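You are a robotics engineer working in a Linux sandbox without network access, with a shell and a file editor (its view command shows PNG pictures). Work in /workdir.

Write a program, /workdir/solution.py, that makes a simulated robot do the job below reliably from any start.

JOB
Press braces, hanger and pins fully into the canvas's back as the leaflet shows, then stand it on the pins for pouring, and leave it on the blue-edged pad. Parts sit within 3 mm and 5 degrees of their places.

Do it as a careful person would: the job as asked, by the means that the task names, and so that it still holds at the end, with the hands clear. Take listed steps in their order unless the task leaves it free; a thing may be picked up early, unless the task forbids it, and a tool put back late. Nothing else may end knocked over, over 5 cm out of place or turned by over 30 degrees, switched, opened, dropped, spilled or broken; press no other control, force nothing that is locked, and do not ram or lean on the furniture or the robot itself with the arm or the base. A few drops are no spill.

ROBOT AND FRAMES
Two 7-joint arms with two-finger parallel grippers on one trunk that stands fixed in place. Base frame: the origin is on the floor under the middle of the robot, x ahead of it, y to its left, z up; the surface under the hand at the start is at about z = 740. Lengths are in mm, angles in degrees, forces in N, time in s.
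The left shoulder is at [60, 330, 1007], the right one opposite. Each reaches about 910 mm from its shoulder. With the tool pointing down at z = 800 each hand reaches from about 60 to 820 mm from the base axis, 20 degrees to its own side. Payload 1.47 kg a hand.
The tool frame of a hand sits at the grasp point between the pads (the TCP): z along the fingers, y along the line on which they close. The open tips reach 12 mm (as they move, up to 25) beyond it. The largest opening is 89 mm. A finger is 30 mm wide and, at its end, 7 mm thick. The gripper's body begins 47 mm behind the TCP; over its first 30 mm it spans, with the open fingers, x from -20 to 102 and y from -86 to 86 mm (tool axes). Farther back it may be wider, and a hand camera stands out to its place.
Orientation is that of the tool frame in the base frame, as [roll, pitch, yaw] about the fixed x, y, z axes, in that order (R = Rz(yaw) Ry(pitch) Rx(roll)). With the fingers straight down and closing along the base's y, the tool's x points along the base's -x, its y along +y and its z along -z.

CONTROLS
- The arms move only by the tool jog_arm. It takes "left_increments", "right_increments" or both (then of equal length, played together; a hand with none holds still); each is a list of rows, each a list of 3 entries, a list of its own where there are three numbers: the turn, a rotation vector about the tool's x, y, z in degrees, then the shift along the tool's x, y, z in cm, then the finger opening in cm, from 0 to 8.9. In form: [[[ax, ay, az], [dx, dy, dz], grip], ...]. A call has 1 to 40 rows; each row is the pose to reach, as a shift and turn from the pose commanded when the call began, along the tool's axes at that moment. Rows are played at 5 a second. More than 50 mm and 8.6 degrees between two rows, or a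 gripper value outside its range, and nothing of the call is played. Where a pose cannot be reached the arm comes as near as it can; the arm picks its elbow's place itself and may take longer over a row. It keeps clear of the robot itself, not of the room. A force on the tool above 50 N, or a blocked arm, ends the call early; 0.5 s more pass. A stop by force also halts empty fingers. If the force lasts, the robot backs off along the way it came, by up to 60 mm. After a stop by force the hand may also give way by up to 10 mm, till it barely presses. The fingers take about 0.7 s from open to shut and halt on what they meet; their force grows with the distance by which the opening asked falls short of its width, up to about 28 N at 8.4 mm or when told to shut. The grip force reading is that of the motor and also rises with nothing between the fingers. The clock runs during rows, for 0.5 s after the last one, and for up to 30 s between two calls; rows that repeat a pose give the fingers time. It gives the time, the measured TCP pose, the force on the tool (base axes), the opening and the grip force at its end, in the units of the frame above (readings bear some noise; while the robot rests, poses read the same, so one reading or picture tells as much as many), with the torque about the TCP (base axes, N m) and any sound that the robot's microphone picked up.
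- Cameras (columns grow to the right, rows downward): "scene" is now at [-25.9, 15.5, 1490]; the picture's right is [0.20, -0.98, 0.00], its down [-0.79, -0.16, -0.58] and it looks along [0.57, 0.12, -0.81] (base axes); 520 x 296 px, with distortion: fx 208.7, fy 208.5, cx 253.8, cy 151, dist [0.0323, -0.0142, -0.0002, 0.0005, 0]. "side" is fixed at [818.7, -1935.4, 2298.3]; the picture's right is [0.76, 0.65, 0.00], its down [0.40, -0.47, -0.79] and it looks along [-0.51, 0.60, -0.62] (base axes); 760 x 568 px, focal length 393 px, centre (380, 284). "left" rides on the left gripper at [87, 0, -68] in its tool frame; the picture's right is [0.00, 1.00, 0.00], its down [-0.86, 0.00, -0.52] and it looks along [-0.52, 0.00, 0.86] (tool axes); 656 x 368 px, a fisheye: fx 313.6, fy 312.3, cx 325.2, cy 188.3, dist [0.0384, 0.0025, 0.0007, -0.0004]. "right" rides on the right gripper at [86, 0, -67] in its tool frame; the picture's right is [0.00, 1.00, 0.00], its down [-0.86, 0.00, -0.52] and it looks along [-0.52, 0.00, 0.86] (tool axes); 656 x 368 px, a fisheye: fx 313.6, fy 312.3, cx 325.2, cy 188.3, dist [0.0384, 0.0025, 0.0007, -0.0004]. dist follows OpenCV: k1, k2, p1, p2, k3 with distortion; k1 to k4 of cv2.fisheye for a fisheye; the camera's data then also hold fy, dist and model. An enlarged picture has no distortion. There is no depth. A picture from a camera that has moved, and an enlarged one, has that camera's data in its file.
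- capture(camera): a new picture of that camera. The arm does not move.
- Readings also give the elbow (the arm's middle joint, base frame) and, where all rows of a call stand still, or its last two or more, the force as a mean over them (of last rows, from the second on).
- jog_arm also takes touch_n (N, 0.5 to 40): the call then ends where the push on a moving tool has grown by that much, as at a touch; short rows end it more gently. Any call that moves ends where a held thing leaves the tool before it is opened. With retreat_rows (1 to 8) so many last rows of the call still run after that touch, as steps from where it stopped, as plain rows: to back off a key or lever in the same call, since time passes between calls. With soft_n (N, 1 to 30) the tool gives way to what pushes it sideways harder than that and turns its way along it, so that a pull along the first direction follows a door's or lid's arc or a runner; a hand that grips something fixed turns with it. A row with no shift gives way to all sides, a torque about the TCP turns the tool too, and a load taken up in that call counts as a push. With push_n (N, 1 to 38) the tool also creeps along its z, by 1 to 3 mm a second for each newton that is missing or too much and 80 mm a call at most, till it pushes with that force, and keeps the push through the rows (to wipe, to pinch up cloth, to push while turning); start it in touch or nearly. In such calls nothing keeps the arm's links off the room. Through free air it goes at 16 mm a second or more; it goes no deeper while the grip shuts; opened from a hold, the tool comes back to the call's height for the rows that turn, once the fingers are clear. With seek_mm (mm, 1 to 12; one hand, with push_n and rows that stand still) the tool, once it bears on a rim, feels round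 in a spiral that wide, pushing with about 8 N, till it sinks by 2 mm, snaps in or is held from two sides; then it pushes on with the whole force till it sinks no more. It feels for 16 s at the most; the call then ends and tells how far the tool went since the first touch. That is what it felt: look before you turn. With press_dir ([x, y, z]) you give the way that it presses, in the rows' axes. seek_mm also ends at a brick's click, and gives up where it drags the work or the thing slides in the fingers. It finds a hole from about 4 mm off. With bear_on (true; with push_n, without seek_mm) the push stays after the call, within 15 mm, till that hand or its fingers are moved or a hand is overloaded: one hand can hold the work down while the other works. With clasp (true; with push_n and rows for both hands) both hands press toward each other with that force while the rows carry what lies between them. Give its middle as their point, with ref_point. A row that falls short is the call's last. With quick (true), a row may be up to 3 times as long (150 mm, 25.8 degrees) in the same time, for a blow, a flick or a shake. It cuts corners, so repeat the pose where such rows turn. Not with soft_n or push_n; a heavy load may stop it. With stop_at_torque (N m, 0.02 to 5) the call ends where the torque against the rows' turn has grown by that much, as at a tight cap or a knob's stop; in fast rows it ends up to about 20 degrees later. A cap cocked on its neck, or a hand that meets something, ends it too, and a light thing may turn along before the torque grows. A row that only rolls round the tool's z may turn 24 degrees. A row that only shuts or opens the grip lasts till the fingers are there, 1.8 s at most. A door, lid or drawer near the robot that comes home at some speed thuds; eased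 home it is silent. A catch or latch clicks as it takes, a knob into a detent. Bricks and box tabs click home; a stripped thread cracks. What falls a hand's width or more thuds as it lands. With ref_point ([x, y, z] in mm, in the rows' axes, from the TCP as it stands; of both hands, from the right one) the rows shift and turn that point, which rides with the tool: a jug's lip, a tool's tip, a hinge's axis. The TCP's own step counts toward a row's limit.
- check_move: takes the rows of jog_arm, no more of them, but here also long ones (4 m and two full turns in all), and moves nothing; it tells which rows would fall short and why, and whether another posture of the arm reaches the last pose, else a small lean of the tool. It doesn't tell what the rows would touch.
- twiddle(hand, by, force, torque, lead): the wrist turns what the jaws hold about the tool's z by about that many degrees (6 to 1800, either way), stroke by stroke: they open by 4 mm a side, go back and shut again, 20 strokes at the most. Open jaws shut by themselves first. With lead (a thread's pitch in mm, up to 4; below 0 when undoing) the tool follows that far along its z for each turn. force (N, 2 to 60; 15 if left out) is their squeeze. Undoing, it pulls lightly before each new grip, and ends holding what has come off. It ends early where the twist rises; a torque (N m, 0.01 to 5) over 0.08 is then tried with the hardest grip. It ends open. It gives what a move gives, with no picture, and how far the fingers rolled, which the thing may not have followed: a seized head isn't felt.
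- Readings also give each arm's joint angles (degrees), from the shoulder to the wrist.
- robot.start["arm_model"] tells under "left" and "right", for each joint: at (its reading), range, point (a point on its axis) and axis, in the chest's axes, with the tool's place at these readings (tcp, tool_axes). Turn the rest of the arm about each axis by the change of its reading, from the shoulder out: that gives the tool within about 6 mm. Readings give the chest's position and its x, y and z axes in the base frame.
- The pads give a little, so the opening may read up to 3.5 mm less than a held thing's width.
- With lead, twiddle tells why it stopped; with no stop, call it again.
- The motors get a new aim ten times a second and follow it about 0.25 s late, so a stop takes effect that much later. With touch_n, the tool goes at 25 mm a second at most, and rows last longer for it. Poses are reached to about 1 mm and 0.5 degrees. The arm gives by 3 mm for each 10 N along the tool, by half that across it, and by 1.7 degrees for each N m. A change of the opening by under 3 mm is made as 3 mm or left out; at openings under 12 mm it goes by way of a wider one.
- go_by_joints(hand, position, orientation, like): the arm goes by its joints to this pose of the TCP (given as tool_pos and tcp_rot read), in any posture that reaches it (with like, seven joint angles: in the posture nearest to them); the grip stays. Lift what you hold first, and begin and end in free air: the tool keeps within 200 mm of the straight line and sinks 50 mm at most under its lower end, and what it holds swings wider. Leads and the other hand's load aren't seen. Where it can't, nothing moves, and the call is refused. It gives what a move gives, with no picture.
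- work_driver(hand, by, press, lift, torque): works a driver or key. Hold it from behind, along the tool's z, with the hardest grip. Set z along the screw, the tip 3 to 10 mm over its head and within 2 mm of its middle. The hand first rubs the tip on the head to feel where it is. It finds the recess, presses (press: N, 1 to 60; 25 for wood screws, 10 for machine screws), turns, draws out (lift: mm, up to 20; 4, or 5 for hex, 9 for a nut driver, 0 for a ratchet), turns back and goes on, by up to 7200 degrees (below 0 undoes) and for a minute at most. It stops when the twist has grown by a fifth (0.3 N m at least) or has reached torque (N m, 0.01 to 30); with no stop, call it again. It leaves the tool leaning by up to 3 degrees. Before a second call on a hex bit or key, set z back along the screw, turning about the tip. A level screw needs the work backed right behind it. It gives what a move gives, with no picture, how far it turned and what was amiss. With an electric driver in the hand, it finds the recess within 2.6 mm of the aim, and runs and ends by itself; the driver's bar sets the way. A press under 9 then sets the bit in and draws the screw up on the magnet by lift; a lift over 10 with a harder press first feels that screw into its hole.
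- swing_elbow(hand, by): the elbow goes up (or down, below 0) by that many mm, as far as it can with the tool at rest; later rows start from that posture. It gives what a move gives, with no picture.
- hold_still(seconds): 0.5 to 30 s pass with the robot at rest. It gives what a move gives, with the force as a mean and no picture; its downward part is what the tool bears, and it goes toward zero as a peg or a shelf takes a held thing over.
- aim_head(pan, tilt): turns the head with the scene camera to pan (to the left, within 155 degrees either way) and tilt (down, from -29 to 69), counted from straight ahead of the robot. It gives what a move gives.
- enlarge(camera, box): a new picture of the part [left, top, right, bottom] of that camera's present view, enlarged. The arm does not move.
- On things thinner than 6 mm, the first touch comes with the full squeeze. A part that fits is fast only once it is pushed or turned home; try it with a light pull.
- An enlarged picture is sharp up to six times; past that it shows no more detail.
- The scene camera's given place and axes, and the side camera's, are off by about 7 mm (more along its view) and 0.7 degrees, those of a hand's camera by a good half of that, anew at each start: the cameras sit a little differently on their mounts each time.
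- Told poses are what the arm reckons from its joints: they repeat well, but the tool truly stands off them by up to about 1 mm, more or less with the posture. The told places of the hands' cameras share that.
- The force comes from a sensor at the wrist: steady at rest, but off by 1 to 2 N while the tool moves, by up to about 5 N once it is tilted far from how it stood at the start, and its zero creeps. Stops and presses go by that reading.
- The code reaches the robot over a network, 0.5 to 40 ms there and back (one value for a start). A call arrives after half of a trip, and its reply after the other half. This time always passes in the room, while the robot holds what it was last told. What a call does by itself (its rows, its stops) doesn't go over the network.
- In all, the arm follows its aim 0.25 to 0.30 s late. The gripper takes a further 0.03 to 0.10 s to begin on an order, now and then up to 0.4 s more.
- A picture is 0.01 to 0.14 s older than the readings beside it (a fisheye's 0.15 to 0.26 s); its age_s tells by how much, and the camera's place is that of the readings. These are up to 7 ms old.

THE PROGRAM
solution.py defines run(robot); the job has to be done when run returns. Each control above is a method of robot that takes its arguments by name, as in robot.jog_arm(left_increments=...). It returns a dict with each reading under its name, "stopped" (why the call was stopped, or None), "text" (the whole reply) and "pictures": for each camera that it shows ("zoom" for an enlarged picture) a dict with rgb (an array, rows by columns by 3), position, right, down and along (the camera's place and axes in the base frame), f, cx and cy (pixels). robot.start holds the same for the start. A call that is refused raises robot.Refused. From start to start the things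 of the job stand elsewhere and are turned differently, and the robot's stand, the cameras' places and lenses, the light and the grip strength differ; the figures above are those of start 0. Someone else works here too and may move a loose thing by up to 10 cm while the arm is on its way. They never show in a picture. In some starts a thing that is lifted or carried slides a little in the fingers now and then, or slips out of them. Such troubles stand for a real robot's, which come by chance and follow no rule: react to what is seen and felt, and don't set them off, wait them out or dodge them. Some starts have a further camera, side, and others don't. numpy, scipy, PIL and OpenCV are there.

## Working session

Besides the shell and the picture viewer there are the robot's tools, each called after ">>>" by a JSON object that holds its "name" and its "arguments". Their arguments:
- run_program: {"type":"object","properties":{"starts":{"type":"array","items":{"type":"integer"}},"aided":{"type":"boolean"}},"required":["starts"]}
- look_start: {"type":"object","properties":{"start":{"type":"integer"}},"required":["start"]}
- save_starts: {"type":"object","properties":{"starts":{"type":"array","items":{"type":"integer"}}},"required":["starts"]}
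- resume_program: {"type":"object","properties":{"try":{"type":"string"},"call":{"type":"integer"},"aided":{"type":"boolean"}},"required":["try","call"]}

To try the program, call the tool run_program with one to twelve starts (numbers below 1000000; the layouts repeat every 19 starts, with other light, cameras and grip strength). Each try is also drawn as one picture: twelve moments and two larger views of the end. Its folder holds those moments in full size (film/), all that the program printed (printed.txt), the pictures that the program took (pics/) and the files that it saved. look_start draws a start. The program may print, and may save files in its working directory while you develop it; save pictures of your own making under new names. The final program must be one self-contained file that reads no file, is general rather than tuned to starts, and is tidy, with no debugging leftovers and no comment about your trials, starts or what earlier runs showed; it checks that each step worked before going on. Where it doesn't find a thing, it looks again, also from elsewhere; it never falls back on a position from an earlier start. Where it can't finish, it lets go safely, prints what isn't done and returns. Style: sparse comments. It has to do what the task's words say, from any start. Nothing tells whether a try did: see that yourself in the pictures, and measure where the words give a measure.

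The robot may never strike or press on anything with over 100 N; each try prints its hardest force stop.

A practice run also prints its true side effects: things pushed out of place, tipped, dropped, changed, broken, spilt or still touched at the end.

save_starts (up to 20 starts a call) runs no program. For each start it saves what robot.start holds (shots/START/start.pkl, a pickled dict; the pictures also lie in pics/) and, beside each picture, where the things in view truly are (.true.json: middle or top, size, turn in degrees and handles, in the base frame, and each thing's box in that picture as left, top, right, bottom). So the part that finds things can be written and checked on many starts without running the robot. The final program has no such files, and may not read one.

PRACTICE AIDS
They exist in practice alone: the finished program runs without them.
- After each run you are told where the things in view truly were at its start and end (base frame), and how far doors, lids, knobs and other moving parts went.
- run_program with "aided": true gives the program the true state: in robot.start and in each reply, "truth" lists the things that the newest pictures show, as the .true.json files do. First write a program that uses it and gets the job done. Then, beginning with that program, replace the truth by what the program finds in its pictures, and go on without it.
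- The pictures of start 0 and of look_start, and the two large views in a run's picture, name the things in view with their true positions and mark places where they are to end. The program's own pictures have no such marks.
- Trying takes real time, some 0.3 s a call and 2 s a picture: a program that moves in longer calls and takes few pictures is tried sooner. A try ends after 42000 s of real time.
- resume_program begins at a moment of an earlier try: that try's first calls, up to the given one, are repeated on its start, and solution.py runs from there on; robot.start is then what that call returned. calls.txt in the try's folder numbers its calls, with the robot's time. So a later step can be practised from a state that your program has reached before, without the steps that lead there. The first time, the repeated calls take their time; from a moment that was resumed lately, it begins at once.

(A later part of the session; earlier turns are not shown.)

View /workdir/dev/a.png

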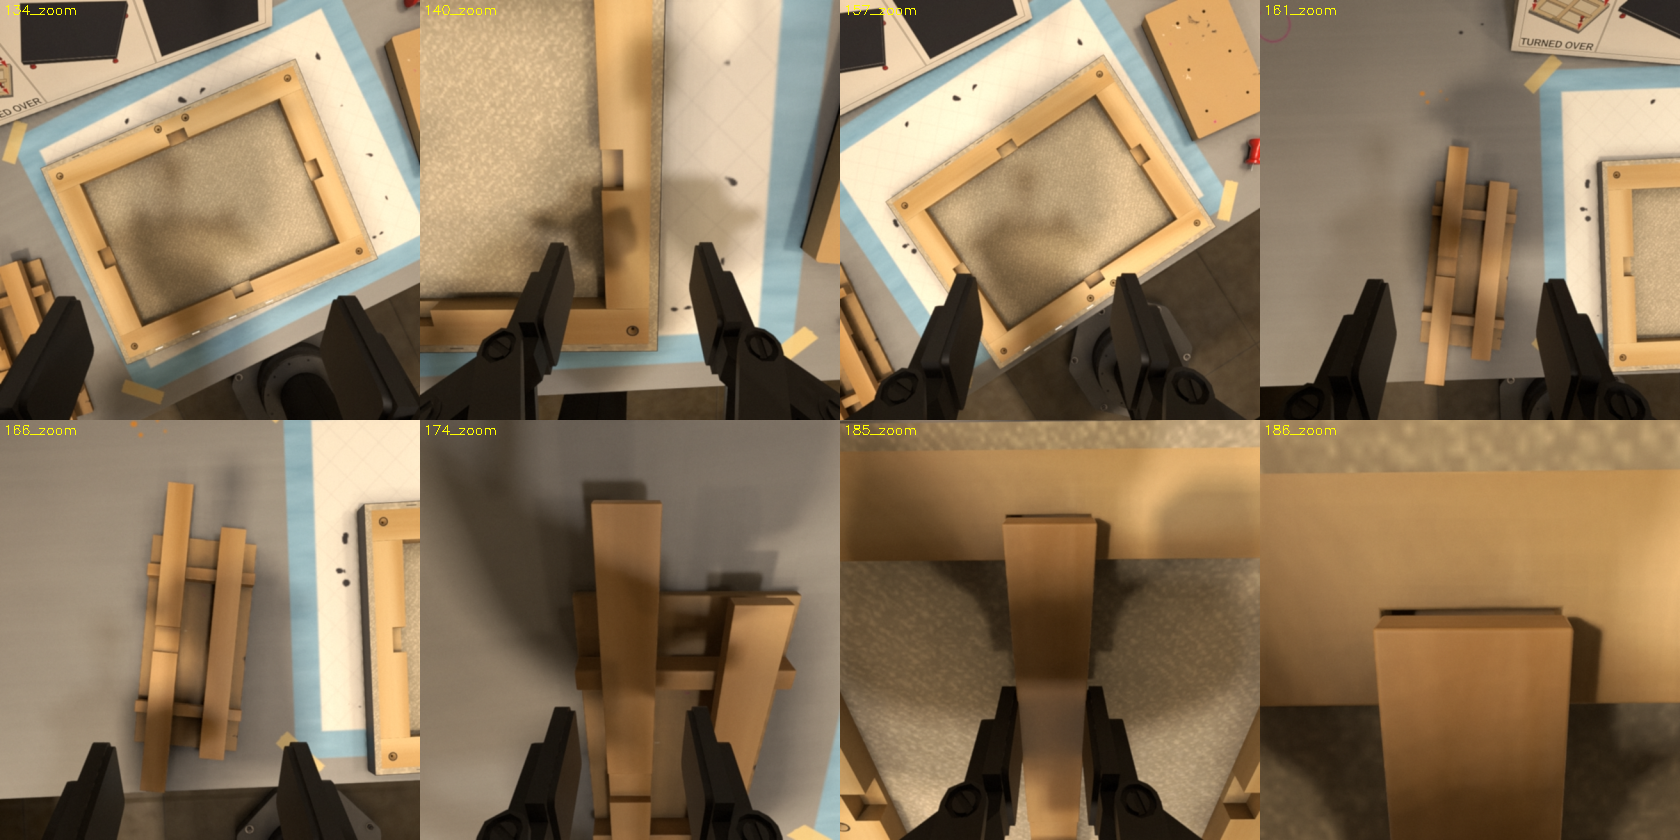

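```bash
cd /workdir && wc -l src/*.py dev/*.py && cat src/a_base.py src/b_picture.py
```

```text
   110 src/a_base.py
    59 src/b_picture.py
   333 src/c_arm.py
   150 src/d_outline.py
   144 src/e_sight.py
   116 src/e_sight_pin.py
   167 src/f_bench.py
    96 src/g_canvas.py
    40 src/h_brace.py
    13 dev/build.py
    34 dev/core0.py
    10 dev/exp_brace.py
     9 dev/exp_cal.py
    28 dev/exp_lift.py
     7 dev/exp_scan.py
    14 dev/exp_survey.py
    49 dev/geo.py
    25 dev/geo2.py
    31 dev/kin.py
    33 dev/lib0.py
    12 dev/m.py
    17 dev/mont.py
    31 dev/off.py
  1264 dev/sol.py
    14 dev/survey.py
    13 dev/t1.py
    19 dev/t2.py
     8 dev/t3.py
    17 dev/t4.py
     5 dev/t5.py
    26 dev/t6.py
    14 dev/t7.py
    20 dev/t8.py
    35 dev/trace.py
  2963 total
"""Fit braces, hanger and pins to a pouring canvas and stand it on its pins on the pad."""
from collections import namedtuple
from functools import lru_cache

import cv2
import numpy as np
from scipy.optimize import least_squares
from scipy.spatial.transform import Rotation

TABLE = 740.0
PAD = np.array([195.0, 240.0])
PAD_BORDER = 36.0

# The canvas's frame: origin in the middle of its back, x along it, y toward the hanger, z out of the back.
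CANVAS = np.array([177.8, 139.7])
THICK = 18.0
BAR = 38.0
BACK = TABLE + THICK
PIN_HOLES = np.array([[158.8, 120.6, 0], [-158.8, 120.6, 0], [-158.8, -120.6, 0], [158.8, -120.6, 0]])
HANGER_HOLES = np.array([[19.0, 125.9, 0], [-19.0, 125.9, 0]])

X, Y, Z = np.eye(3)


class Trouble(Exception):
    """A step did not work out."""


def turn(axis, degrees):
    return Rotation.from_rotvec(np.asarray(axis, float) * degrees, degrees=True).as_matrix()


def turned(vector):
    return Rotation.from_rotvec(vector, degrees=True).as_matrix()


def turn_vector(R):
    return Rotation.from_matrix(R).as_rotvec(degrees=True)


def norm(v):
    return float(np.linalg.norm(v))


def unit(v):
    return np.asarray(v, float) / norm(v)


def heading(degrees):
    return turn(Z, degrees)[:, 0]


def bearing(v):
    return float(np.degrees(np.arctan2(v[1], v[0])))


def wrap(degrees, period=360.0):
    return (degrees + period / 2) % period - period / 2


class Pose:
    def __init__(self, p=(0, 0, 0), R=np.eye(3)):
        self.p, self.R = np.array(p, float), np.array(R, float)

    def __matmul__(self, other):
        return Pose(self.p + self.R @ other.p, self.R @ other.R)

    def __call__(self, points):
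        return np.asarray(points, float) @ self.R.T + self.p

    def inv(self):
        return Pose(-self.R.T @ self.p, self.R.T)

    def moved(self, shift):
        return Pose(self.p + shift, self.R)

    def swung(self, R, about):
        return Pose(about + R @ (self.p - about), R @ self.R)

    def toward(self, other, share):
        return Pose(self.p + share * (other.p - self.p), self.R @ turned(share * turn_vector(self.R.T @ other.R)))

    def apart(self, other):
        return norm(other.p - self.p), norm(turn_vector(self.R.T @ other.R))

    @property
    def yaw(self):
        return bearing(self.R[:, 0])

    def __repr__(self):  #DBG
        return '<%s %s>' % (np.round(self.p, 1), np.round(Rotation.from_matrix(self.R).as_euler('xyz', degrees=True), 1))  #DBG


def flat(x, y, z, yaw):
    return Pose((x, y, z), turn(Z, yaw))


def tool_axes(azimuth, lean=0.0):
    """Fingers down with the camera toward the azimuth; a lean swings the fingers toward the camera's side."""
    return turn(Z, azimuth) @ turn(Y, -lean) @ np.diag([1.0, -1.0, -1.0])


Box = namedtuple('Box', 'pose half')


def box_distance(box, points):
    d = np.abs((points - box.pose.p) @ box.pose.R) - box.half
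    return np.linalg.norm(np.maximum(d, 0), axis=-1) + np.minimum(d.max(-1), 0)


class Picture:
    """An enlarged picture, which is free of distortion, with its camera's pose."""

    def __init__(self, data, correction=Pose()):
        u, _, vt = np.linalg.svd(np.array([data['right'], data['down'], data['along']], float).T)
        self.told = Pose(data['position'], u @ vt)
        self.camera = self.told @ correction
        self.f, self.centre = data['f'], np.array([data['cx'], data['cy']]) - 0.5
        self.rgb = np.asarray(data['rgb'], np.float32)
        self.hidden = np.zeros(self.rgb.shape[:2], np.uint8)

    def project(self, points):
        q = (np.asarray(points, float) - self.camera.p) @ self.camera.R
        return q[..., :2] / np.maximum(q[..., 2:], 1.0) * self.f + self.centre

    def rays(self, uv):
        xy = (np.asarray(uv, float) - self.centre) / self.f
        return np.concatenate([xy, np.ones(xy.shape[:-1] + (1,))], -1) @ self.camera.R.T

    def on_level(self, uv, z):
        d = self.rays(uv)
        return self.camera.p + d * (z - self.camera.p[2]) / d[..., 2:]

    def hide(self, points):
        uv = np.clip(self.project(points), -5000, 5000).astype(np.int32)
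        cv2.fillConvexPoly(self.hidden, cv2.convexHull(uv), 1)

    def shows(self, uv):
        h, w = self.hidden.shape
        u, v = np.round(np.clip(uv[..., 0], -1, w)).astype(int), np.round(np.clip(uv[..., 1], -1, h)).astype(int)
        inside = (u > 0) & (v > 0) & (u < w - 1) & (v < h - 1)
        return inside & (self.hidden[np.clip(v, 0, h - 1), np.clip(u, 0, w - 1)] == 0)

    def sample(self, uv, image=None):
        uv = uv.astype(np.float32)
        return cv2.remap(self.rgb if image is None else image, uv[..., 0], uv[..., 1], cv2.INTER_LINEAR,
                         borderMode=cv2.BORDER_REPLICATE)

    def plan_view(self, grid):
        """The colours at a grid's points, and where the picture shows them."""
        uv = self.project(grid.points)
        step = grid.step * self.f / norm(grid.pose.p - self.camera.p)
        image = cv2.GaussianBlur(self.rgb, (0, 0), 0.4 * step) if step > 1.5 else self.rgb
        return self.sample(uv, image), self.shows(uv)


class Grid:
    """Points on a plane; columns run along the pose's x, rows along its y."""

    def __init__(self, pose, half, step):
        self.pose, self.step = pose, step
        self.count = np.ceil(np.broadcast_to(half, 2) / step).astype(int)
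        self.x, self.y = np.meshgrid(*(np.arange(-n, n + 1) * step for n in self.count))
        self.points = pose(np.stack([self.x, self.y, 0 * self.x], -1))

    def at(self, column, row):
        return self.pose(np.append((np.array([column, row]) - self.count) * self.step, 0))
```

```bash
cd /workdir && cat src/c_arm.py
```

```text
class Chain:
    """An arm's kinematics, for many postures at once."""

    def __init__(self, model, chest):
        self.rest, self.range = np.array(model['at']), np.array(model['range'])
        self.points = chest(model['point'])
        self.axes = np.array([unit(chest.R @ a) for a in model['axis']])
        self.tool = chest @ Pose(model['tcp'], np.array(model['tool_axes']).T)
        self.cross = np.array([np.cross(np.eye(3), a) for a in self.axes])

    def forward(self, q):
        a = np.radians(q - self.rest)[..., None, None]
        R, t = np.tile(np.eye(3), (len(q), 1, 1)), np.zeros((len(q), 3))
        points, axes = np.empty((2, len(q), 7, 3))
        for j, K in enumerate(self.cross):
            points[:, j], axes[:, j] = R @ self.points[j] + t, R @ self.axes[j]
            R = R @ (np.eye(3) + np.sin(a[:, j]) * K + (1 - np.cos(a[:, j])) * (K @ K))
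            t = points[:, j] - R @ self.points[j]
        return R @ self.tool.p + t, R @ self.tool.R, points, axes

    def use(self, q):
        return (q - self.range.mean(1)) / (np.ptp(self.range, axis=1) / 2)

    def solve(self, p, R, q, rounds):
        for k in range(rounds + 1):
            p_now, R_now, points, axes = self.forward(q)
            miss = np.hstack([(p - p_now) / 300, Rotation.from_matrix(R @ R_now.transpose(0, 2, 1)).as_rotvec()])
            if k == rounds:
                return q, 300 * np.linalg.norm(miss, axis=1)
            Jt = np.concatenate([np.cross(axes, p_now[:, None] - points) / 300, axes], 2)
            J, u = Jt.transpose(0, 2, 1), self.use(q)
            ease = -(np.array([0, 0, 0.25, 0, 0.08, 0, 0]) * u + 0.3 * u ** 7)[..., None] * (k < rounds - 5)
            step = (ease + Jt @ np.linalg.solve(J @ Jt + 1e-3 * np.eye(6), miss[..., None] - J @ ease))[..., 0]
            step *= np.minimum(1, 0.4 / (np.abs(step).max(1, keepdims=True) + 1e-9))
            q = np.clip(q + np.degrees(step), self.range[:, 0] + 8, self.range[:, 1] - 8)

    def strain(self, q):
        u = self.use(q)
        return 3 * (u ** 8).sum(1) + 2 * u[:, 2] ** 2 + 0.5 * u[:, 4] ** 2 + (np.maximum(0, 56 - q[:, 3]) / 12) ** 2


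OPEN = 89.0
MOUNT = Pose((86.5, 0, -67.5), np.array([[0, 1, 0], [-0.8566, 0, -0.516], [-0.516, 0, 0.8566]]).T)


def tip(gap):
    """How far the fingertips reach beyond the TCP."""
    return float(np.sqrt(54.7 ** 2 - (gap / 2 - 9.5) ** 2)) - 30.0


def finger_balls(gap):
    g, t = gap / 2, tip(gap)
    balls = [(x, g + 3.5, t - z, 3.5) for x in (-11.5, -4, 4, 11.5) for z in (3.5, 10)]
    balls += [(x, g + 6.3, t - z, 6.3) for x in (-9, 0, 9) for z in (19, 30, 42)]
    return np.array([(x, s * y, z, r) for x, y, z, r in balls for s in (1, -1)])


def body_balls(gap):
    balls = [(0, gap / 2 + 14, tip(gap) - 50, 14), (0, 49 + 0.3 * gap, -48 - 0.2 * gap, 12), (0, 27, -64, 26),
             (0, 20, -95, 33), (0, 14, -130, 38), (-46, 10, -92, 16), (-46, 10, -110, 16), (90, 5, -83, 19),
             (55, 0, -110, 8), (0, 10, -165, 42), (0, 0, -205, 45)]
    return np.array([(x, s * y, z, r) for x, y, z, r in balls for s in (1, -1)])


def placed(balls, p, R):
    return p[:, None] + balls[:, :3] @ R.transpose(0, 2, 1)


def clearance(points, radii, boxes):
    least = (points[..., 2] - TABLE - radii).min(-1)
    for box in boxes:
        least = np.minimum(least, (box_distance(box, points) - radii).min(-1))
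    return least


def finger_room(poses, gap, boxes):
    """How far the fingers stay from the boxes at each pose."""
    balls = finger_balls(gap)
    points = placed(balls, np.array([t.p for t in poses]), np.array([t.R for t in poses]))
    return np.min([np.full(len(poses), 99.0)] + [(box_distance(b, points) - balls[:, 3]).min(1) for b in boxes], 0)


class Hand:
    SAFE = TABLE + 130

    def __init__(self, robot, side, things, readings):
        self.robot, self.side, self.things, self.readings = robot, side, things, readings
        self.sign = 1 if side == 'left' else -1
        start = robot.start
        self.chain = Chain(start['arm_model'][side], Pose(start['chest position'], np.array(start['chest axes']).T))
        self.shoulder = self.chain.points[0]
        self.lens = start['pictures'][side]
        self.correction = Pose()
        self.opening = min(self.gap, OPEN)
        self.settled = True

    def read(self, name):
        return np.array(self.readings[self.side + '_' + name], float)

    @property
    def pose(self):
        return Pose(self.read('tool_pos'), Rotation.from_euler('xyz', self.read('tcp_rot'), degrees=True).as_matrix())

    @property
    def joints(self):
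        return self.read('joint angles')

    @property
    def gap(self):
        return float(self.read('finger_gap'))

    @property
    def force(self):
        return self.read('force')

    @property
    def mount(self):
        return MOUNT @ self.correction

    def call(self, name, **arguments):
        reply = getattr(self.robot, name)(**arguments)
        self.readings.update(reply)
        self.settled = name == 'hold_still'
        return reply

    def wait(self, seconds=0.5):
        return self.call('hold_still', seconds=seconds)

    def rows(self, poses, gaps, **options):
        here = self.pose.inv()
        steps = [here @ pose for pose in poses]
        rows = [[turn_vector(s.R).tolist(), (s.p / 10).tolist(), float(np.clip(g, 0, OPEN)) / 10]
                for s, g in zip(steps, gaps)]
        self.opening = gaps[-1]
        return self.call('jog_arm', **{self.side + '_increments': rows}, **options)

    def move(self, *poses, gap=None, speed=200.0, spin=35.0, **options):
        """Along straight lines through the poses; speeds per second. Tells why it was stopped, if it was."""
        path, last = [], self.pose
        for pose in poses:
            length, angle = last.apart(pose)
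            n = max(1, int(np.ceil(5 * max(length / speed, angle / spin))))
            path += [last.toward(pose, (k + 1) / n) for k in range(n)]
            last = pose
        gap = self.opening if gap is None else gap
        calls = -(-len(path) // 40)
        size = -(-len(path) // calls)
        for k in range(0, len(path), size):
            part = path[k:k + size]
            stopped = self.rows(part, [gap] * len(part), **options)['stopped']
            if stopped:
                return stopped
        return None

    def go(self, *poses, **options):
        """A move through free air that has to arrive."""
        stopped = self.move(*poses, **options)
        if not stopped and self.pose.apart(poses[-1])[0] > 2.5:
            stopped = self.move(poses[-1], **options)
        length, angle = self.pose.apart(poses[-1])
        if stopped or length > 5 or angle > 3:
            raise Trouble('the %s hand did not get to its place (%s)' % (self.side, stopped or 'out of reach'))

    def settle(self, pose, tries=3):
        """Closes in on a pose as finely as the arm can."""
        for _ in range(tries):
            length, angle = self.pose.apart(pose)
            if length < 0.35 and angle < 0.2:
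                return
            self.move(pose)

    def feel(self, pose, force=6.0):
        """Slowly toward a pose, until something is touched; tells how far short it stopped."""
        self.move(pose, speed=25, spin=10, touch_n=force)
        return norm(pose.p - self.pose.p)

    def push(self, force, poses, way=-Z, **options):
        """Bears along a way with a force while passing the poses."""
        return self.rows(poses, [self.opening] * len(poses), push_n=force, press_dir=(way @ self.pose.R).tolist(), **options)

    def shift(self, by, **options):
        return self.move(self.pose.moved(by), **options)

    def grip(self, gap, slowly=False):
        n = int(np.clip(abs(gap - self.gap) / 3, 1, 25)) if slowly else 1
        gaps = list(np.linspace(self.gap, gap, n + 1)[1:]) + [gap] * 2
        self.rows([self.pose] * len(gaps), gaps)
        return self.gap

    def room(self, q, gap, boxes, fingers=False):
        """The least distance of hand and forearm from the table and the boxes, for each posture."""
        p, R, joints, _ = self.chain.forward(q)
        balls = np.vstack([body_balls(gap), finger_balls(gap)]) if fingers else body_balls(gap)
        forearm = np.stack([joints[:, 4] + s * (joints[:, 3] - joints[:, 4]) for s in (0, 0.25, 0.5, 1)], 1)
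        return clearance(np.hstack([placed(balls, p, R), forearm]), np.append(balls[:, 3], [55] * 4), boxes)

    def plan(self, ways, costs=None, gap=None, skip=(), fingers=False):
        """The best of several ways, each a list of poses to pass: (its number, the posture to begin it in)."""
        costs = np.zeros(len(ways)) if costs is None else np.array(costs, float)
        gap = self.opening if gap is None else gap
        boxes = [box for name, box in self.things.items() if name not in skip]
        seeds = []
        for way in ways:
            out = -self.sign * bearing(way[0].p - self.shoulder)
            seeds += [self.joints] + [(out, 30, 0, 100, a, b, c) for a, b in ((0, 50), (0, -40), (90, 60), (-90, 60))
                                      for c in (-100, 100)]
        each = len(seeds) // len(ways)
        which, q = np.repeat(np.arange(len(ways)), each), np.array(seeds, float)
        worst, first = np.zeros(len(q)), q
        for k in range(len(ways[0])):
            p, R = np.array([w[k].p for w in ways])[which], np.array([w[k].R for w in ways])[which]
            before = q
            q, miss = self.chain.solve(p, R, q, 16 if k else 30)
            room = self.room(q, gap, boxes, fingers)
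            worst = np.maximum(worst, self.chain.strain(q) + np.maximum(0, 20 - room) / 6)
            good = (miss < 2) & (room > 2) & (q[:, 3] > 36)
            if k:
                good &= np.abs(q - before).max(1) < 30 + 1.5 * max(w[k - 1].apart(w[k])[1] for w in ways)
            if not good.any():
                return None
            which, q, worst, first = which[good], q[good], worst[good], (first if k else q)[good]
        best = np.argmin(worst + costs[which] + np.abs(first - self.joints).max(1) / 200)
        return int(which[best]), first[best]

    def by_joints(self, q):
        """Along a straight line of the joints, in short legs so that the tool keeps to the foreseen path."""
        start = self.joints
        legs = int(np.ceil(np.max(np.abs(q - start) / (45, 45, 60, 60, 70, 60, 150))))
        for k in range(1, legs + 1):
            like = start + (q - start) * k / legs
            p, R = (a[0] for a in self.chain.forward(like[None])[:2])
            try:
                reply = self.call('go_by_joints', hand=self.side, position=p.tolist(), like=like.tolist(),
                                  orientation=Rotation.from_matrix(R).as_euler('xyz', degrees=True).tolist())
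            except self.robot.Refused:
                self.go(Pose(p, R))
                continue
            if reply['stopped']:
                raise Trouble('the %s arm was stopped on its way' % self.side)

    def joint_line_free(self, *postures):
        boxes = list(self.things.values())
        for a, b in zip(postures, postures[1:]):
            room = self.room(np.linspace(a, b, 25), self.opening, boxes, fingers=True)
            if room.min() < min(45, room[0] - 3, room[-1] - 3):
                return False
        return True

    def raised(self, q, height):
        p, R = self.chain.forward(q[None])[:2]
        for back in (0, 30, 60, 100):
            aim = p + Z * max(0, height - p[0, 2]) - back * heading(bearing(p[0] - self.shoulder))
            high, miss = self.chain.solve(aim, R, q[None], 16)
            if miss[0] < 2:
                return high[0], Pose(aim[0], R[0])
        return q, Pose(p[0], R[0])

    def rise(self, height=None):
        height = height or self.SAFE
        if self.pose.p[2] < height - 5:
            self.move(self.raised(self.joints, height)[1])

    def travel(self, pose, q):
        """To a pose in free air, in the planned posture."""
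        if np.abs(q - self.joints).max() < 25 and self.joint_line_free(self.joints, q):
            return self.go(pose)
        self.rise()
        above = self.raised(q, self.SAFE)[0]
        routes = [[above]]
        for height in (self.SAFE + 70, self.SAFE + 170):
            routes.append([self.raised(self.joints, height)[0], self.raised(q, height)[0]])
        routes.append([np.array([(self.joints[0] + q[0]) / 2, -15, 0, 130, 0, 50, q[6]]), above])
        for posture in next((r for r in routes if self.joint_line_free(self.joints, *r)), routes[-1]):
            self.by_joints(posture)
        self.go(pose)

    def begin(self, ways, costs=None, **options):
        """Plans, and travels to the first pose of the best way; tells that way's number."""
        found = self.plan(ways, costs, **options)
        if found is None:
            raise Trouble('the %s hand cannot reach there' % self.side)
        self.travel(ways[found[0]][0], found[1])
        return found[0]

    def park(self):
        rest = Pose(self.shoulder + (240, self.sign * 170, 0), tool_axes(self.sign * 35))
        if self.pose.apart(rest)[0] > 20:
            self.begin([[rest]])

    def viewpoint(self, target, distance, azimuth, slant=0.0, off=0.0):
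        """The tool pose whose camera sees the target from a distance, slanting toward the azimuth from straight down.

        off turns the camera further, so that the target lies that far from the picture's middle, away from the fingers.
        """
        R = tool_axes(azimuth, 31.06 + slant - off)
        sight = turn(Z, azimuth) @ turn(Y, -slant) @ -Z
        return Pose(target - distance * sight - R @ self.mount.p, R)

    def visit(self, target, distance, slants=(0, 15, 30, 45), off=10.0):
        """Brings the camera over the target, as nearly straight above it as can be."""
        out = bearing(target - self.shoulder)
        options = [(a, s) for a in (0, -30, 30, -60, 60, -100, 100) for s in slants]
        self.begin([[self.viewpoint(target, distance, out + a, s, off)] for a, s in options],
                   [abs(a) / 100 + abs(s - slants[0]) / 5 for a, s in options], fingers=True)

    def look(self, points, margin=0.0):
        """An enlarged picture of the points and a margin round them, with the fingers marked as hidden."""
        if not self.settled:
            self.wait()
        q = (self.pose @ self.mount).inv()(np.atleast_2d(points))
        r = np.hypot(q[:, 0], q[:, 1]) + 1e-9
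        angle = np.arctan2(r, q[:, 2])
        lens = self.lens
        uv = q[:, :2] * (lens['f'] * angle * (1 + lens['dist'][0] * angle ** 2) / r)[:, None] + (lens['cx'], lens['cy'])
        spare = lens['f'] * margin / np.linalg.norm(q, axis=1).min()
        size = np.array(lens['rgb'].shape[1::-1])
        low, high = np.clip(uv.min(0) - spare, (60, 0), size - 60), np.clip(uv.max(0) + spare, 60, size - (60, 0))
        half = np.minimum(np.maximum((high - low) / 2, 52), size / 2)
        middle = np.clip((low + high) / 2, half, size - half)
        box = np.round(np.concatenate([middle - half, middle + half])).astype(int).tolist()
        picture = Picture(self.robot.enlarge(camera=self.side, box=box)['pictures']['zoom'], self.correction)
        self.hide_fingers(picture)
        return picture

    def hide_fingers(self, picture):
        g, t = self.gap / 2, tip(self.gap)
        e = 1.5 if norm(self.correction.p) else 7.0
        for s in (1, -1):
            for ys, zs in (((g - e, g + 7 + e), (t + e, t - 15)), ((g - e, g + 13 + e), (t - 12 + e, t - 45)),
                           ((min(g, 8) - e, g + 45), (t - 38 + e, -75))):
                picture.hide(self.pose([(x, s * y, z) for x in (-16 - e, 16 + e) for y in ys for z in zs]))
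```

```bash
cd /workdir && cat src/d_outline.py src/e_sight.py
```

```text
def loop(corners, z=0.0):
    points = [(x, y, z) for x, y in corners]
    return list(zip(points, points[1:] + points[:1]))


def rectangle(a, b, z=0.0, x=0.0, y=0.0):
    return loop([(x + a, y + b), (x - a, y + b), (x - a, y - b), (x + a, y - b)], z)


def circle(radius, x, y, z=0.0):
    return loop([(x, y) + radius * heading(a)[:2] for a in range(0, 360, 45)], z)


def corners(half):
    return np.array([(x, y, z) for x in (1, -1) for y in (1, -1) for z in (1, -1)]) * half


def along_edges(edges, step):
    """Points spread along the edges, and the edges' directions there."""
    points, directions = [], []
    for a, b in np.array(edges, float):
        n = max(1, round(norm(b - a) / step))
        points += [a + (b - a) * (k + 0.5) / n for k in range(n)]
        directions += [unit(b - a)] * n
    return np.array(points), np.array(directions)


def edge_field(pictures, grid, faint):
    """The direction of the edges in a plan view, as a vector of twice the angle and of a length up to one."""
    total, seen = 0, 0
    for picture in pictures:
        rgb, shown = picture.plan_view(grid)
        level = cv2.GaussianBlur(np.log(rgb + 12), (0, 0), 0.7)
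        gx, gy = (cv2.Sobel(level, -1, dx, 1 - dx, scale=1 / 8) for dx in (1, 0))
        field = cv2.GaussianBlur(np.dstack([(gy * gy - gx * gx).sum(2), -2 * (gx * gy).sum(2)]), (0, 0), 0.6)
        shown = cv2.erode(shown.astype(np.uint8), np.ones((5, 5)))[..., None]
        total = total + shown * field / (np.linalg.norm(field, axis=2, keepdims=True) + 3 * faint ** 2)
        seen = seen + shown
    return (total / np.maximum(seen, 1)).astype(np.float32)


def match(image, grid, template, yaws, count, apart):
    """The best places of a template, which is a function of the yaw, in a plan view: (score, pose), best first."""
    best, best_yaw = np.full(image.shape[:2], -9.0), np.zeros(image.shape[:2])
    for yaw in yaws:
        pattern = template(yaw).astype(np.float32)
        n = len(pattern) // 2
        score = cv2.matchTemplate(cv2.copyMakeBorder(image, n, n, n, n, cv2.BORDER_CONSTANT), pattern, cv2.TM_CCORR)
        best_yaw[score > best] = yaw
        best = np.maximum(best, score)
    found = []
    for _ in range(count):
        row, column = np.unravel_index(best.argmax(), best.shape)
        found.append((best[row, column], Pose(grid.at(column, row), grid.pose.R @ turn(Z, best_yaw[row, column]))))
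        cv2.circle(best, (int(column), int(row)), int(apart / grid.step), -9.0, -1)
    return found


def search(pictures, grid, edges, yaws, count=1, apart=20.0, faint=0.03, absent=()):
    """Where a flat outline lies in the grid's plane; the absent edges count against a place."""
    points, directions = along_edges(list(edges) + list(absent), grid.step / 2)
    present = len(along_edges(edges, grid.step / 2)[0])
    weights = np.where(np.arange(len(points)) < present, 1, -1)[:, None] / present
    n = int(np.linalg.norm(points[:, :2], axis=1).max() / grid.step) + 2

    def template(yaw):
        at = np.round(points @ turn(Z, yaw).T / grid.step).astype(int) + n
        angle = 2 * (np.arctan2(directions[:, 1], directions[:, 0]) + np.radians(yaw))
        pattern = np.zeros((2 * n + 1, 2 * n + 1, 2))
        np.add.at(pattern, (at[:, 1], at[:, 0]), np.stack([np.cos(angle), np.sin(angle)], 1) * weights)
        return pattern

    return match(edge_field(pictures, grid, faint), grid, template, yaws, count, apart)


def search_patch(image, grid, inside, around, radius, yaws, count=1, apart=20.0):
    """Where a plan view is higher inside a shape than around it; both are tests on x and y."""
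    near = Grid(Pose(), radius, grid.step)

    def template(yaw):
        x, y, _ = np.moveaxis(near.points @ turn(Z, yaw), -1, 0)
        plus, minus = inside(x, y), around(x, y) & ~inside(x, y)
        return plus / plus.sum() - minus / minus.sum()

    return match(image.astype(np.float32), grid, template, yaws, count, apart)


def within(a, b):
    return lambda x, y: (np.abs(x) < a) & (np.abs(y) < b)


def nudged(pose, by):
    """Shifted and turned in its own axes."""
    return pose @ Pose(by[:3], turned(by[3:]))


def edges_near(picture, points, directions, reach, faint):
    """For points on an outline: which are shown, the edge found near each, its normal, the scale and its strength."""
    uv = picture.project(points)
    tangent = picture.project(points + directions) - uv
    tangent /= np.linalg.norm(tangent, axis=1, keepdims=True) + 1e-9
    normal = tangent[:, ::-1] * (1, -1)
    scale = picture.f / np.linalg.norm(points - picture.camera.p, axis=1)
    span = max(2.5, reach * np.median(scale))
    offsets = np.arange(-np.ceil(2 * span) - 4, np.ceil(2 * span) + 5) / 2
    probes = uv[:, None] + offsets[:, None] * normal[:, None]
    shown = picture.shows(probes).all(1)
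    level = sum(picture.sample(probes + s * tangent[:, None]) for s in (-2, -1, 0, 1, 2)) / 5
    level /= level.mean(1, keepdims=True) + 12
    slope = np.linalg.norm(level[:, 4:] + level[:, 3:-1] - level[:, 1:-3] - level[:, :-4], axis=2) / 3
    offsets = offsets[2:-2]
    left, middle, right = slope[:, :-2], slope[:, 1:-1], slope[:, 2:]
    worth = (middle >= left) * (middle > right) * np.sqrt(middle) * np.exp(-(offsets[1:-1] / span) ** 2)
    pick = np.arange(len(uv)), worth.argmax(1)
    fine = 0.25 * (left - right)[pick] / np.minimum((left - 2 * middle + right)[pick], -1e-9)
    strength = (worth[pick] > 0) * middle[pick] ** 2 / (middle[pick] ** 2 + 3 * faint ** 2)
    return shown, uv + (offsets[1:-1][pick[1]] + np.clip(fine, -0.5, 0.5))[:, None] * normal, normal, scale, strength


LEVEL, FIXED = (20, 20, 0.01, 0.01, 0.01, 20), (0.01,) * 6


def fit_outline(pictures, pose, edges, reaches=(4, 2, 1), doubt=LEVEL, step=3.0, faint=0.02):
    """Moves an outline onto the pictures' edges, each way as freely as the doubt says.

    Tells the pose, and the share of the outline in view that lies on an edge.
    """
    points, directions = along_edges(edges, step)
    doubt, by, share = np.array(doubt, float), np.zeros(6), 0.0
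    for reach in reaches:
        now = nudged(pose, by)
        found = [edges_near(p, now(points), directions @ now.R.T, reach, faint) for p in pictures]
        weight = np.concatenate([strength[shown] for shown, _, _, _, strength in found])
        if len(weight) < 8:
            return pose, 0.0

        def misses(by):
            at = nudged(pose, by)(points)
            return np.concatenate([(((p.project(at) - uv) * normal).sum(1) / scale)[shown]
                                   for p, (shown, uv, normal, scale, _) in zip(pictures, found)])

        for _ in range(5):
            miss = misses(by)
            J = np.stack([misses(by + 0.01 * d) - miss for d in np.eye(6)], 1) / 0.01
            w = weight / (1 + (3 * miss / reach) ** 2) / reach ** 2
            by = by - np.linalg.solve(J.T * w @ J + np.diag(doubt ** -2), J.T * w @ miss + by / doubt ** 2)
        share = float(np.mean(weight * np.exp(-(1.5 * misses(by) / reach) ** 2)))
    return nudged(pose, by), share


FRAME = rectangle(*CANVAS) + rectangle(*(CANVAS - BAR))
POCKETS = [edge for yaw, inner, end in ((0, 139.8, 153.8), (90, 101.7, 115.4), (180, 139.8, 153.8), (270, 101.7, 115.4))
           for edge in flat(0, 0, 0, yaw)(loop([(inner, 12.85), (end, 12.85), (end, -12.85), (inner, -12.85)])[:3])]
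RINGS = np.vstack([PIN_HOLES, HANGER_HOLES])
PAD_EDGES = rectangle(*PAD) + rectangle(*(PAD - PAD_BORDER))

# The leaflet leans back from its foot; its largest black drawing is this far along and up the sheet.
SHEET = Pose(R=turn(X, 62))
SHEET_HALF = np.array([210.0, 150.0])
DRAWING, DRAWING_HALF = np.array([123.5, 66.0, 0.0]), np.array([66.5, 52.0])


def brightness(rgb):
    return np.log(rgb.mean(-1) + 8)


def find_pad(picture):
    grid = Grid(flat(600, 50, TABLE, 0), (400, 500), 5)
    rgb, shown = picture.plan_view(grid)
    blue = np.log(rgb[..., 2] + 12) - np.log(rgb[..., 0] + 12)
    outer, inner = within(*PAD), within(*(PAD - PAD_BORDER))
    return search_patch(np.clip(blue - np.median(blue[shown]), 0, 0.5) * shown, grid,
                        lambda x, y: outer(x, y) & ~inner(x, y), within(*(PAD + 30)), 350, range(0, 180, 3))[0]


def find_leaflet(picture, pad):
    """The pose of the leaflet's foot, which stands behind the pad."""
    grid = Grid(flat(pad.p[0] + 215, pad.p[1], TABLE, -90) @ SHEET @ Pose((0, 70, 0)), (480, 160), 4)
    rgb, shown = picture.plan_view(grid)
    score, drawing = search_patch(-brightness(rgb), grid, within(*DRAWING_HALF), within(*(DRAWING_HALF + 16)), 90, [0])[0]
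    middle = picture.on_level(picture.project(drawing.p), TABLE + SHEET(DRAWING)[2])
    edges = SHEET(rectangle(*SHEET_HALF, y=SHEET_HALF[1]) + 3 * rectangle(*DRAWING_HALF, 0, *DRAWING[:2]))
    starts = [Pose(middle - turn(Z, yaw) @ SHEET(DRAWING), turn(Z, yaw)) for yaw in range(-110, -65, 5)]
    foot, _ = max((fit_outline([picture], s, edges, (14, 8, 5), step=10) for s in starts), key=lambda fit: fit[1])
    return foot if score > 0.5 else None


def find_ring(picture, place, reach):
    """Where in the picture the dark ring round a hole of the canvas is."""
    grid, spot = Grid(Pose(place), reach + 6.5, 0.25), Grid(Pose(), 6.5, 0.25)
    rgb, shown = picture.plan_view(grid)
    if shown.mean() < 0.5:
        return None
    ring = np.abs(np.hypot(spot.x, spot.y) - 4.25) < 0.7
    pattern = cv2.GaussianBlur(-ring.astype(np.float32), (0, 0), 2)
    score = cv2.matchTemplate(np.ascontiguousarray(rgb[..., 0]), pattern, cv2.TM_CCOEFF_NORMED)
    row, column = np.unravel_index(score.argmax(), score.shape)
    inside = 0 < row < len(score) - 1 and 0 < column < len(score) - 1
    if score.max() < 0.55 or not inside or not shown[row:row + len(ring), column:column + len(ring)].all():
        return None
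    lines = score[row, column - 1:column + 2], score[row - 1:row + 2, column]
    fine = [0.5 * (a - c) / min(a - 2 * b + c, -1e-9) for a, b, c in lines]
    return picture.project(grid.at(*(spot.count + (column, row) + fine)))


def find_rings(picture, canvas, reach):
    found = [(picture, ring, find_ring(picture, canvas(ring), reach)) for ring in RINGS]
    return [f for f in found if f[2] is not None]


def fit_rings(sights, canvas):
    def misses(by):
        pose = canvas @ flat(by[0], by[1], 0, by[2])
        return np.concatenate([(p.on_level(uv, BACK) - pose(ring))[:2] for p, ring, uv in sights] + [by / (50, 50, 1)])

    by = least_squares(misses, np.zeros(3), loss='soft_l1', f_scale=0.4).x
    return canvas @ flat(by[0], by[1], 0, by[2])


def fit_camera(sights, canvas):
    """How a hand's camera sits off its told place, and where the canvas is, from rings seen from several sides."""
    def misses(by):
        pose = canvas @ flat(by[6], by[7], 0, by[8])
        for picture, _, _ in sights:
            picture.camera = nudged(picture.told, by[:6])
        return np.concatenate([(p.on_level(uv, BACK) - pose(ring))[:2] for p, ring, uv in sights] +
                              [by[:3] / 12, by[3:6] / 1.5])

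    by = least_squares(misses, np.zeros(9), loss='soft_l1', f_scale=0.5).x
    by = least_squares(misses, by, loss='cauchy', f_scale=0.7).x
    agreeing = (np.linalg.norm(misses(by)[:-6].reshape(-1, 2), axis=1) < 1.2).sum()
    return nudged(Pose(), by[:6]), canvas @ flat(by[6], by[7], 0, by[8]), agreeing


# A brace's frame: origin in the middle of its upper face, x along it.
Brace = namedtuple('Brace', 'name half seat')
LONG = Brace('long brace', np.array([153.5, 12.5, 5.0]), Pose())
SHORT = Brace('short brace', np.array([115.0, 12.5, 5.0]), flat(0, 0, 0, 90))


def brace_edges(brace):
    edges = rectangle(*brace.half[:2])
    return edges + 3 * edges[1::2]


def woodiness(rgb):
    return np.log(np.maximum(rgb[..., 0] - rgb[..., 2], 0) + 25)


def find_brace(picture, brace, grid):
    """The brace's pose, and how well the faintest of its sides and ends shows."""
    a, b, _ = brace.half
    rgb, shown = picture.plan_view(grid)
    table, yaws = np.median(woodiness(rgb)[shown]), np.arange(0, 180, 1.5)
    beyond = [((s * (a + 6), y, 0), (s * (a + 46), y, 0)) for s in (1, -1) for y in (b, -b)]
    found = search([picture], grid, brace_edges(brace), yaws, 4, 12, absent=beyond)
    found += search_patch((woodiness(rgb) - table) * shown, grid, within(a, b), within(a + 30, b + 8), a + 35, yaws, 3, 12)
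    fits = []
    for _, pose in found:
        pose, _ = fit_outline([picture], pose, brace_edges(brace), (8, 4, 2, 1), (8, 5, 10, 0.01, 0.01, 3))
        ends = [Grid(pose @ Pose((x, 0, 0)), (8, 8), 2) for x in (a - 12, 12 - a, a + 12, -a - 12)]
        level = [woodiness(picture.plan_view(g)[0]).mean() for g in ends]
        wooden = min(level[:2]) > table + 0.1 and min(np.subtract(level[:2], level[2:])) > -0.15
        fits.append((pose, wooden * min(fit_outline([picture], pose, [e], (1.2,), FIXED, 2)[1] for e in rectangle(a, b))))
    dbg(brace.name, [(round(s, 2), p.p.round().tolist()) for p, s in fits])  #DBG
    return max(fits, key=lambda fit: fit[1])


# The hanger's frame: origin in the middle of its back, x along it, y toward its teeth, z away from its prongs.
HANGER = np.array([24.5, 6.0, 8.0])
PRONG = 8.0
ON_SIDE = Pose(-Z * HANGER[1], turn(X, 90))
SIDE_EDGES = loop([(24.5, 0), (24.5, 8), (14.5, 8), (14.5, 1.5), (-14.5, 1.5), (-14.5, 8), (-24.5, 8), (-24.5, 0)])
PRONG_EDGES = [((x + side, 9.5, -6), (x + side, 14.5, -6)) for x in (19, -19) for side in (1.25, -1.25)]
BLOCK = np.array([55.0, 90.0, 10.0])


def find_hangers(pictures, area):
    """Likely places of the hanger lying on its side, as poses of the side that is up."""
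    absent = [((-13, 8, 0), (13, 8, 0))] + [((s * 27, y, 0), (s * 37, y, 0)) for s in (1, -1) for y in (0, 8)]
    grid = Grid(area.pose.moved(Z * 2 * HANGER[1]), area.half, 1.0)
    found = [pose for p in pictures for _, pose in search([p], grid, SIDE_EDGES, range(0, 360, 6), 3, 25, absent=absent)]
    fits = [fit_outline(pictures, pose, SIDE_EDGES + PRONG_EDGES, (1.5, 1), (2, 2, 0.01, 0.01, 0.01, 4), 1.5) for pose in found]
    fits.sort(key=lambda fit: -fit[1])
    dbg('hangers', [(p.p.round().tolist(), round(s, 2)) for p, s in fits])  #DBG
    return [pose for k, (pose, _) in enumerate(fits) if all(norm(pose.p - p.p) > 15 for p, _ in fits[:k])]


def find_block(pictures, area):
    grid = Grid(area.pose.moved(Z * 2 * BLOCK[2]), area.half, 2.5)
    score, pose = search(pictures, grid, rectangle(*BLOCK[:2]), range(0, 180, 2))[0]
    return fit_outline(pictures, pose, rectangle(*BLOCK[:2]))[0] if score > 0.6 else None
```

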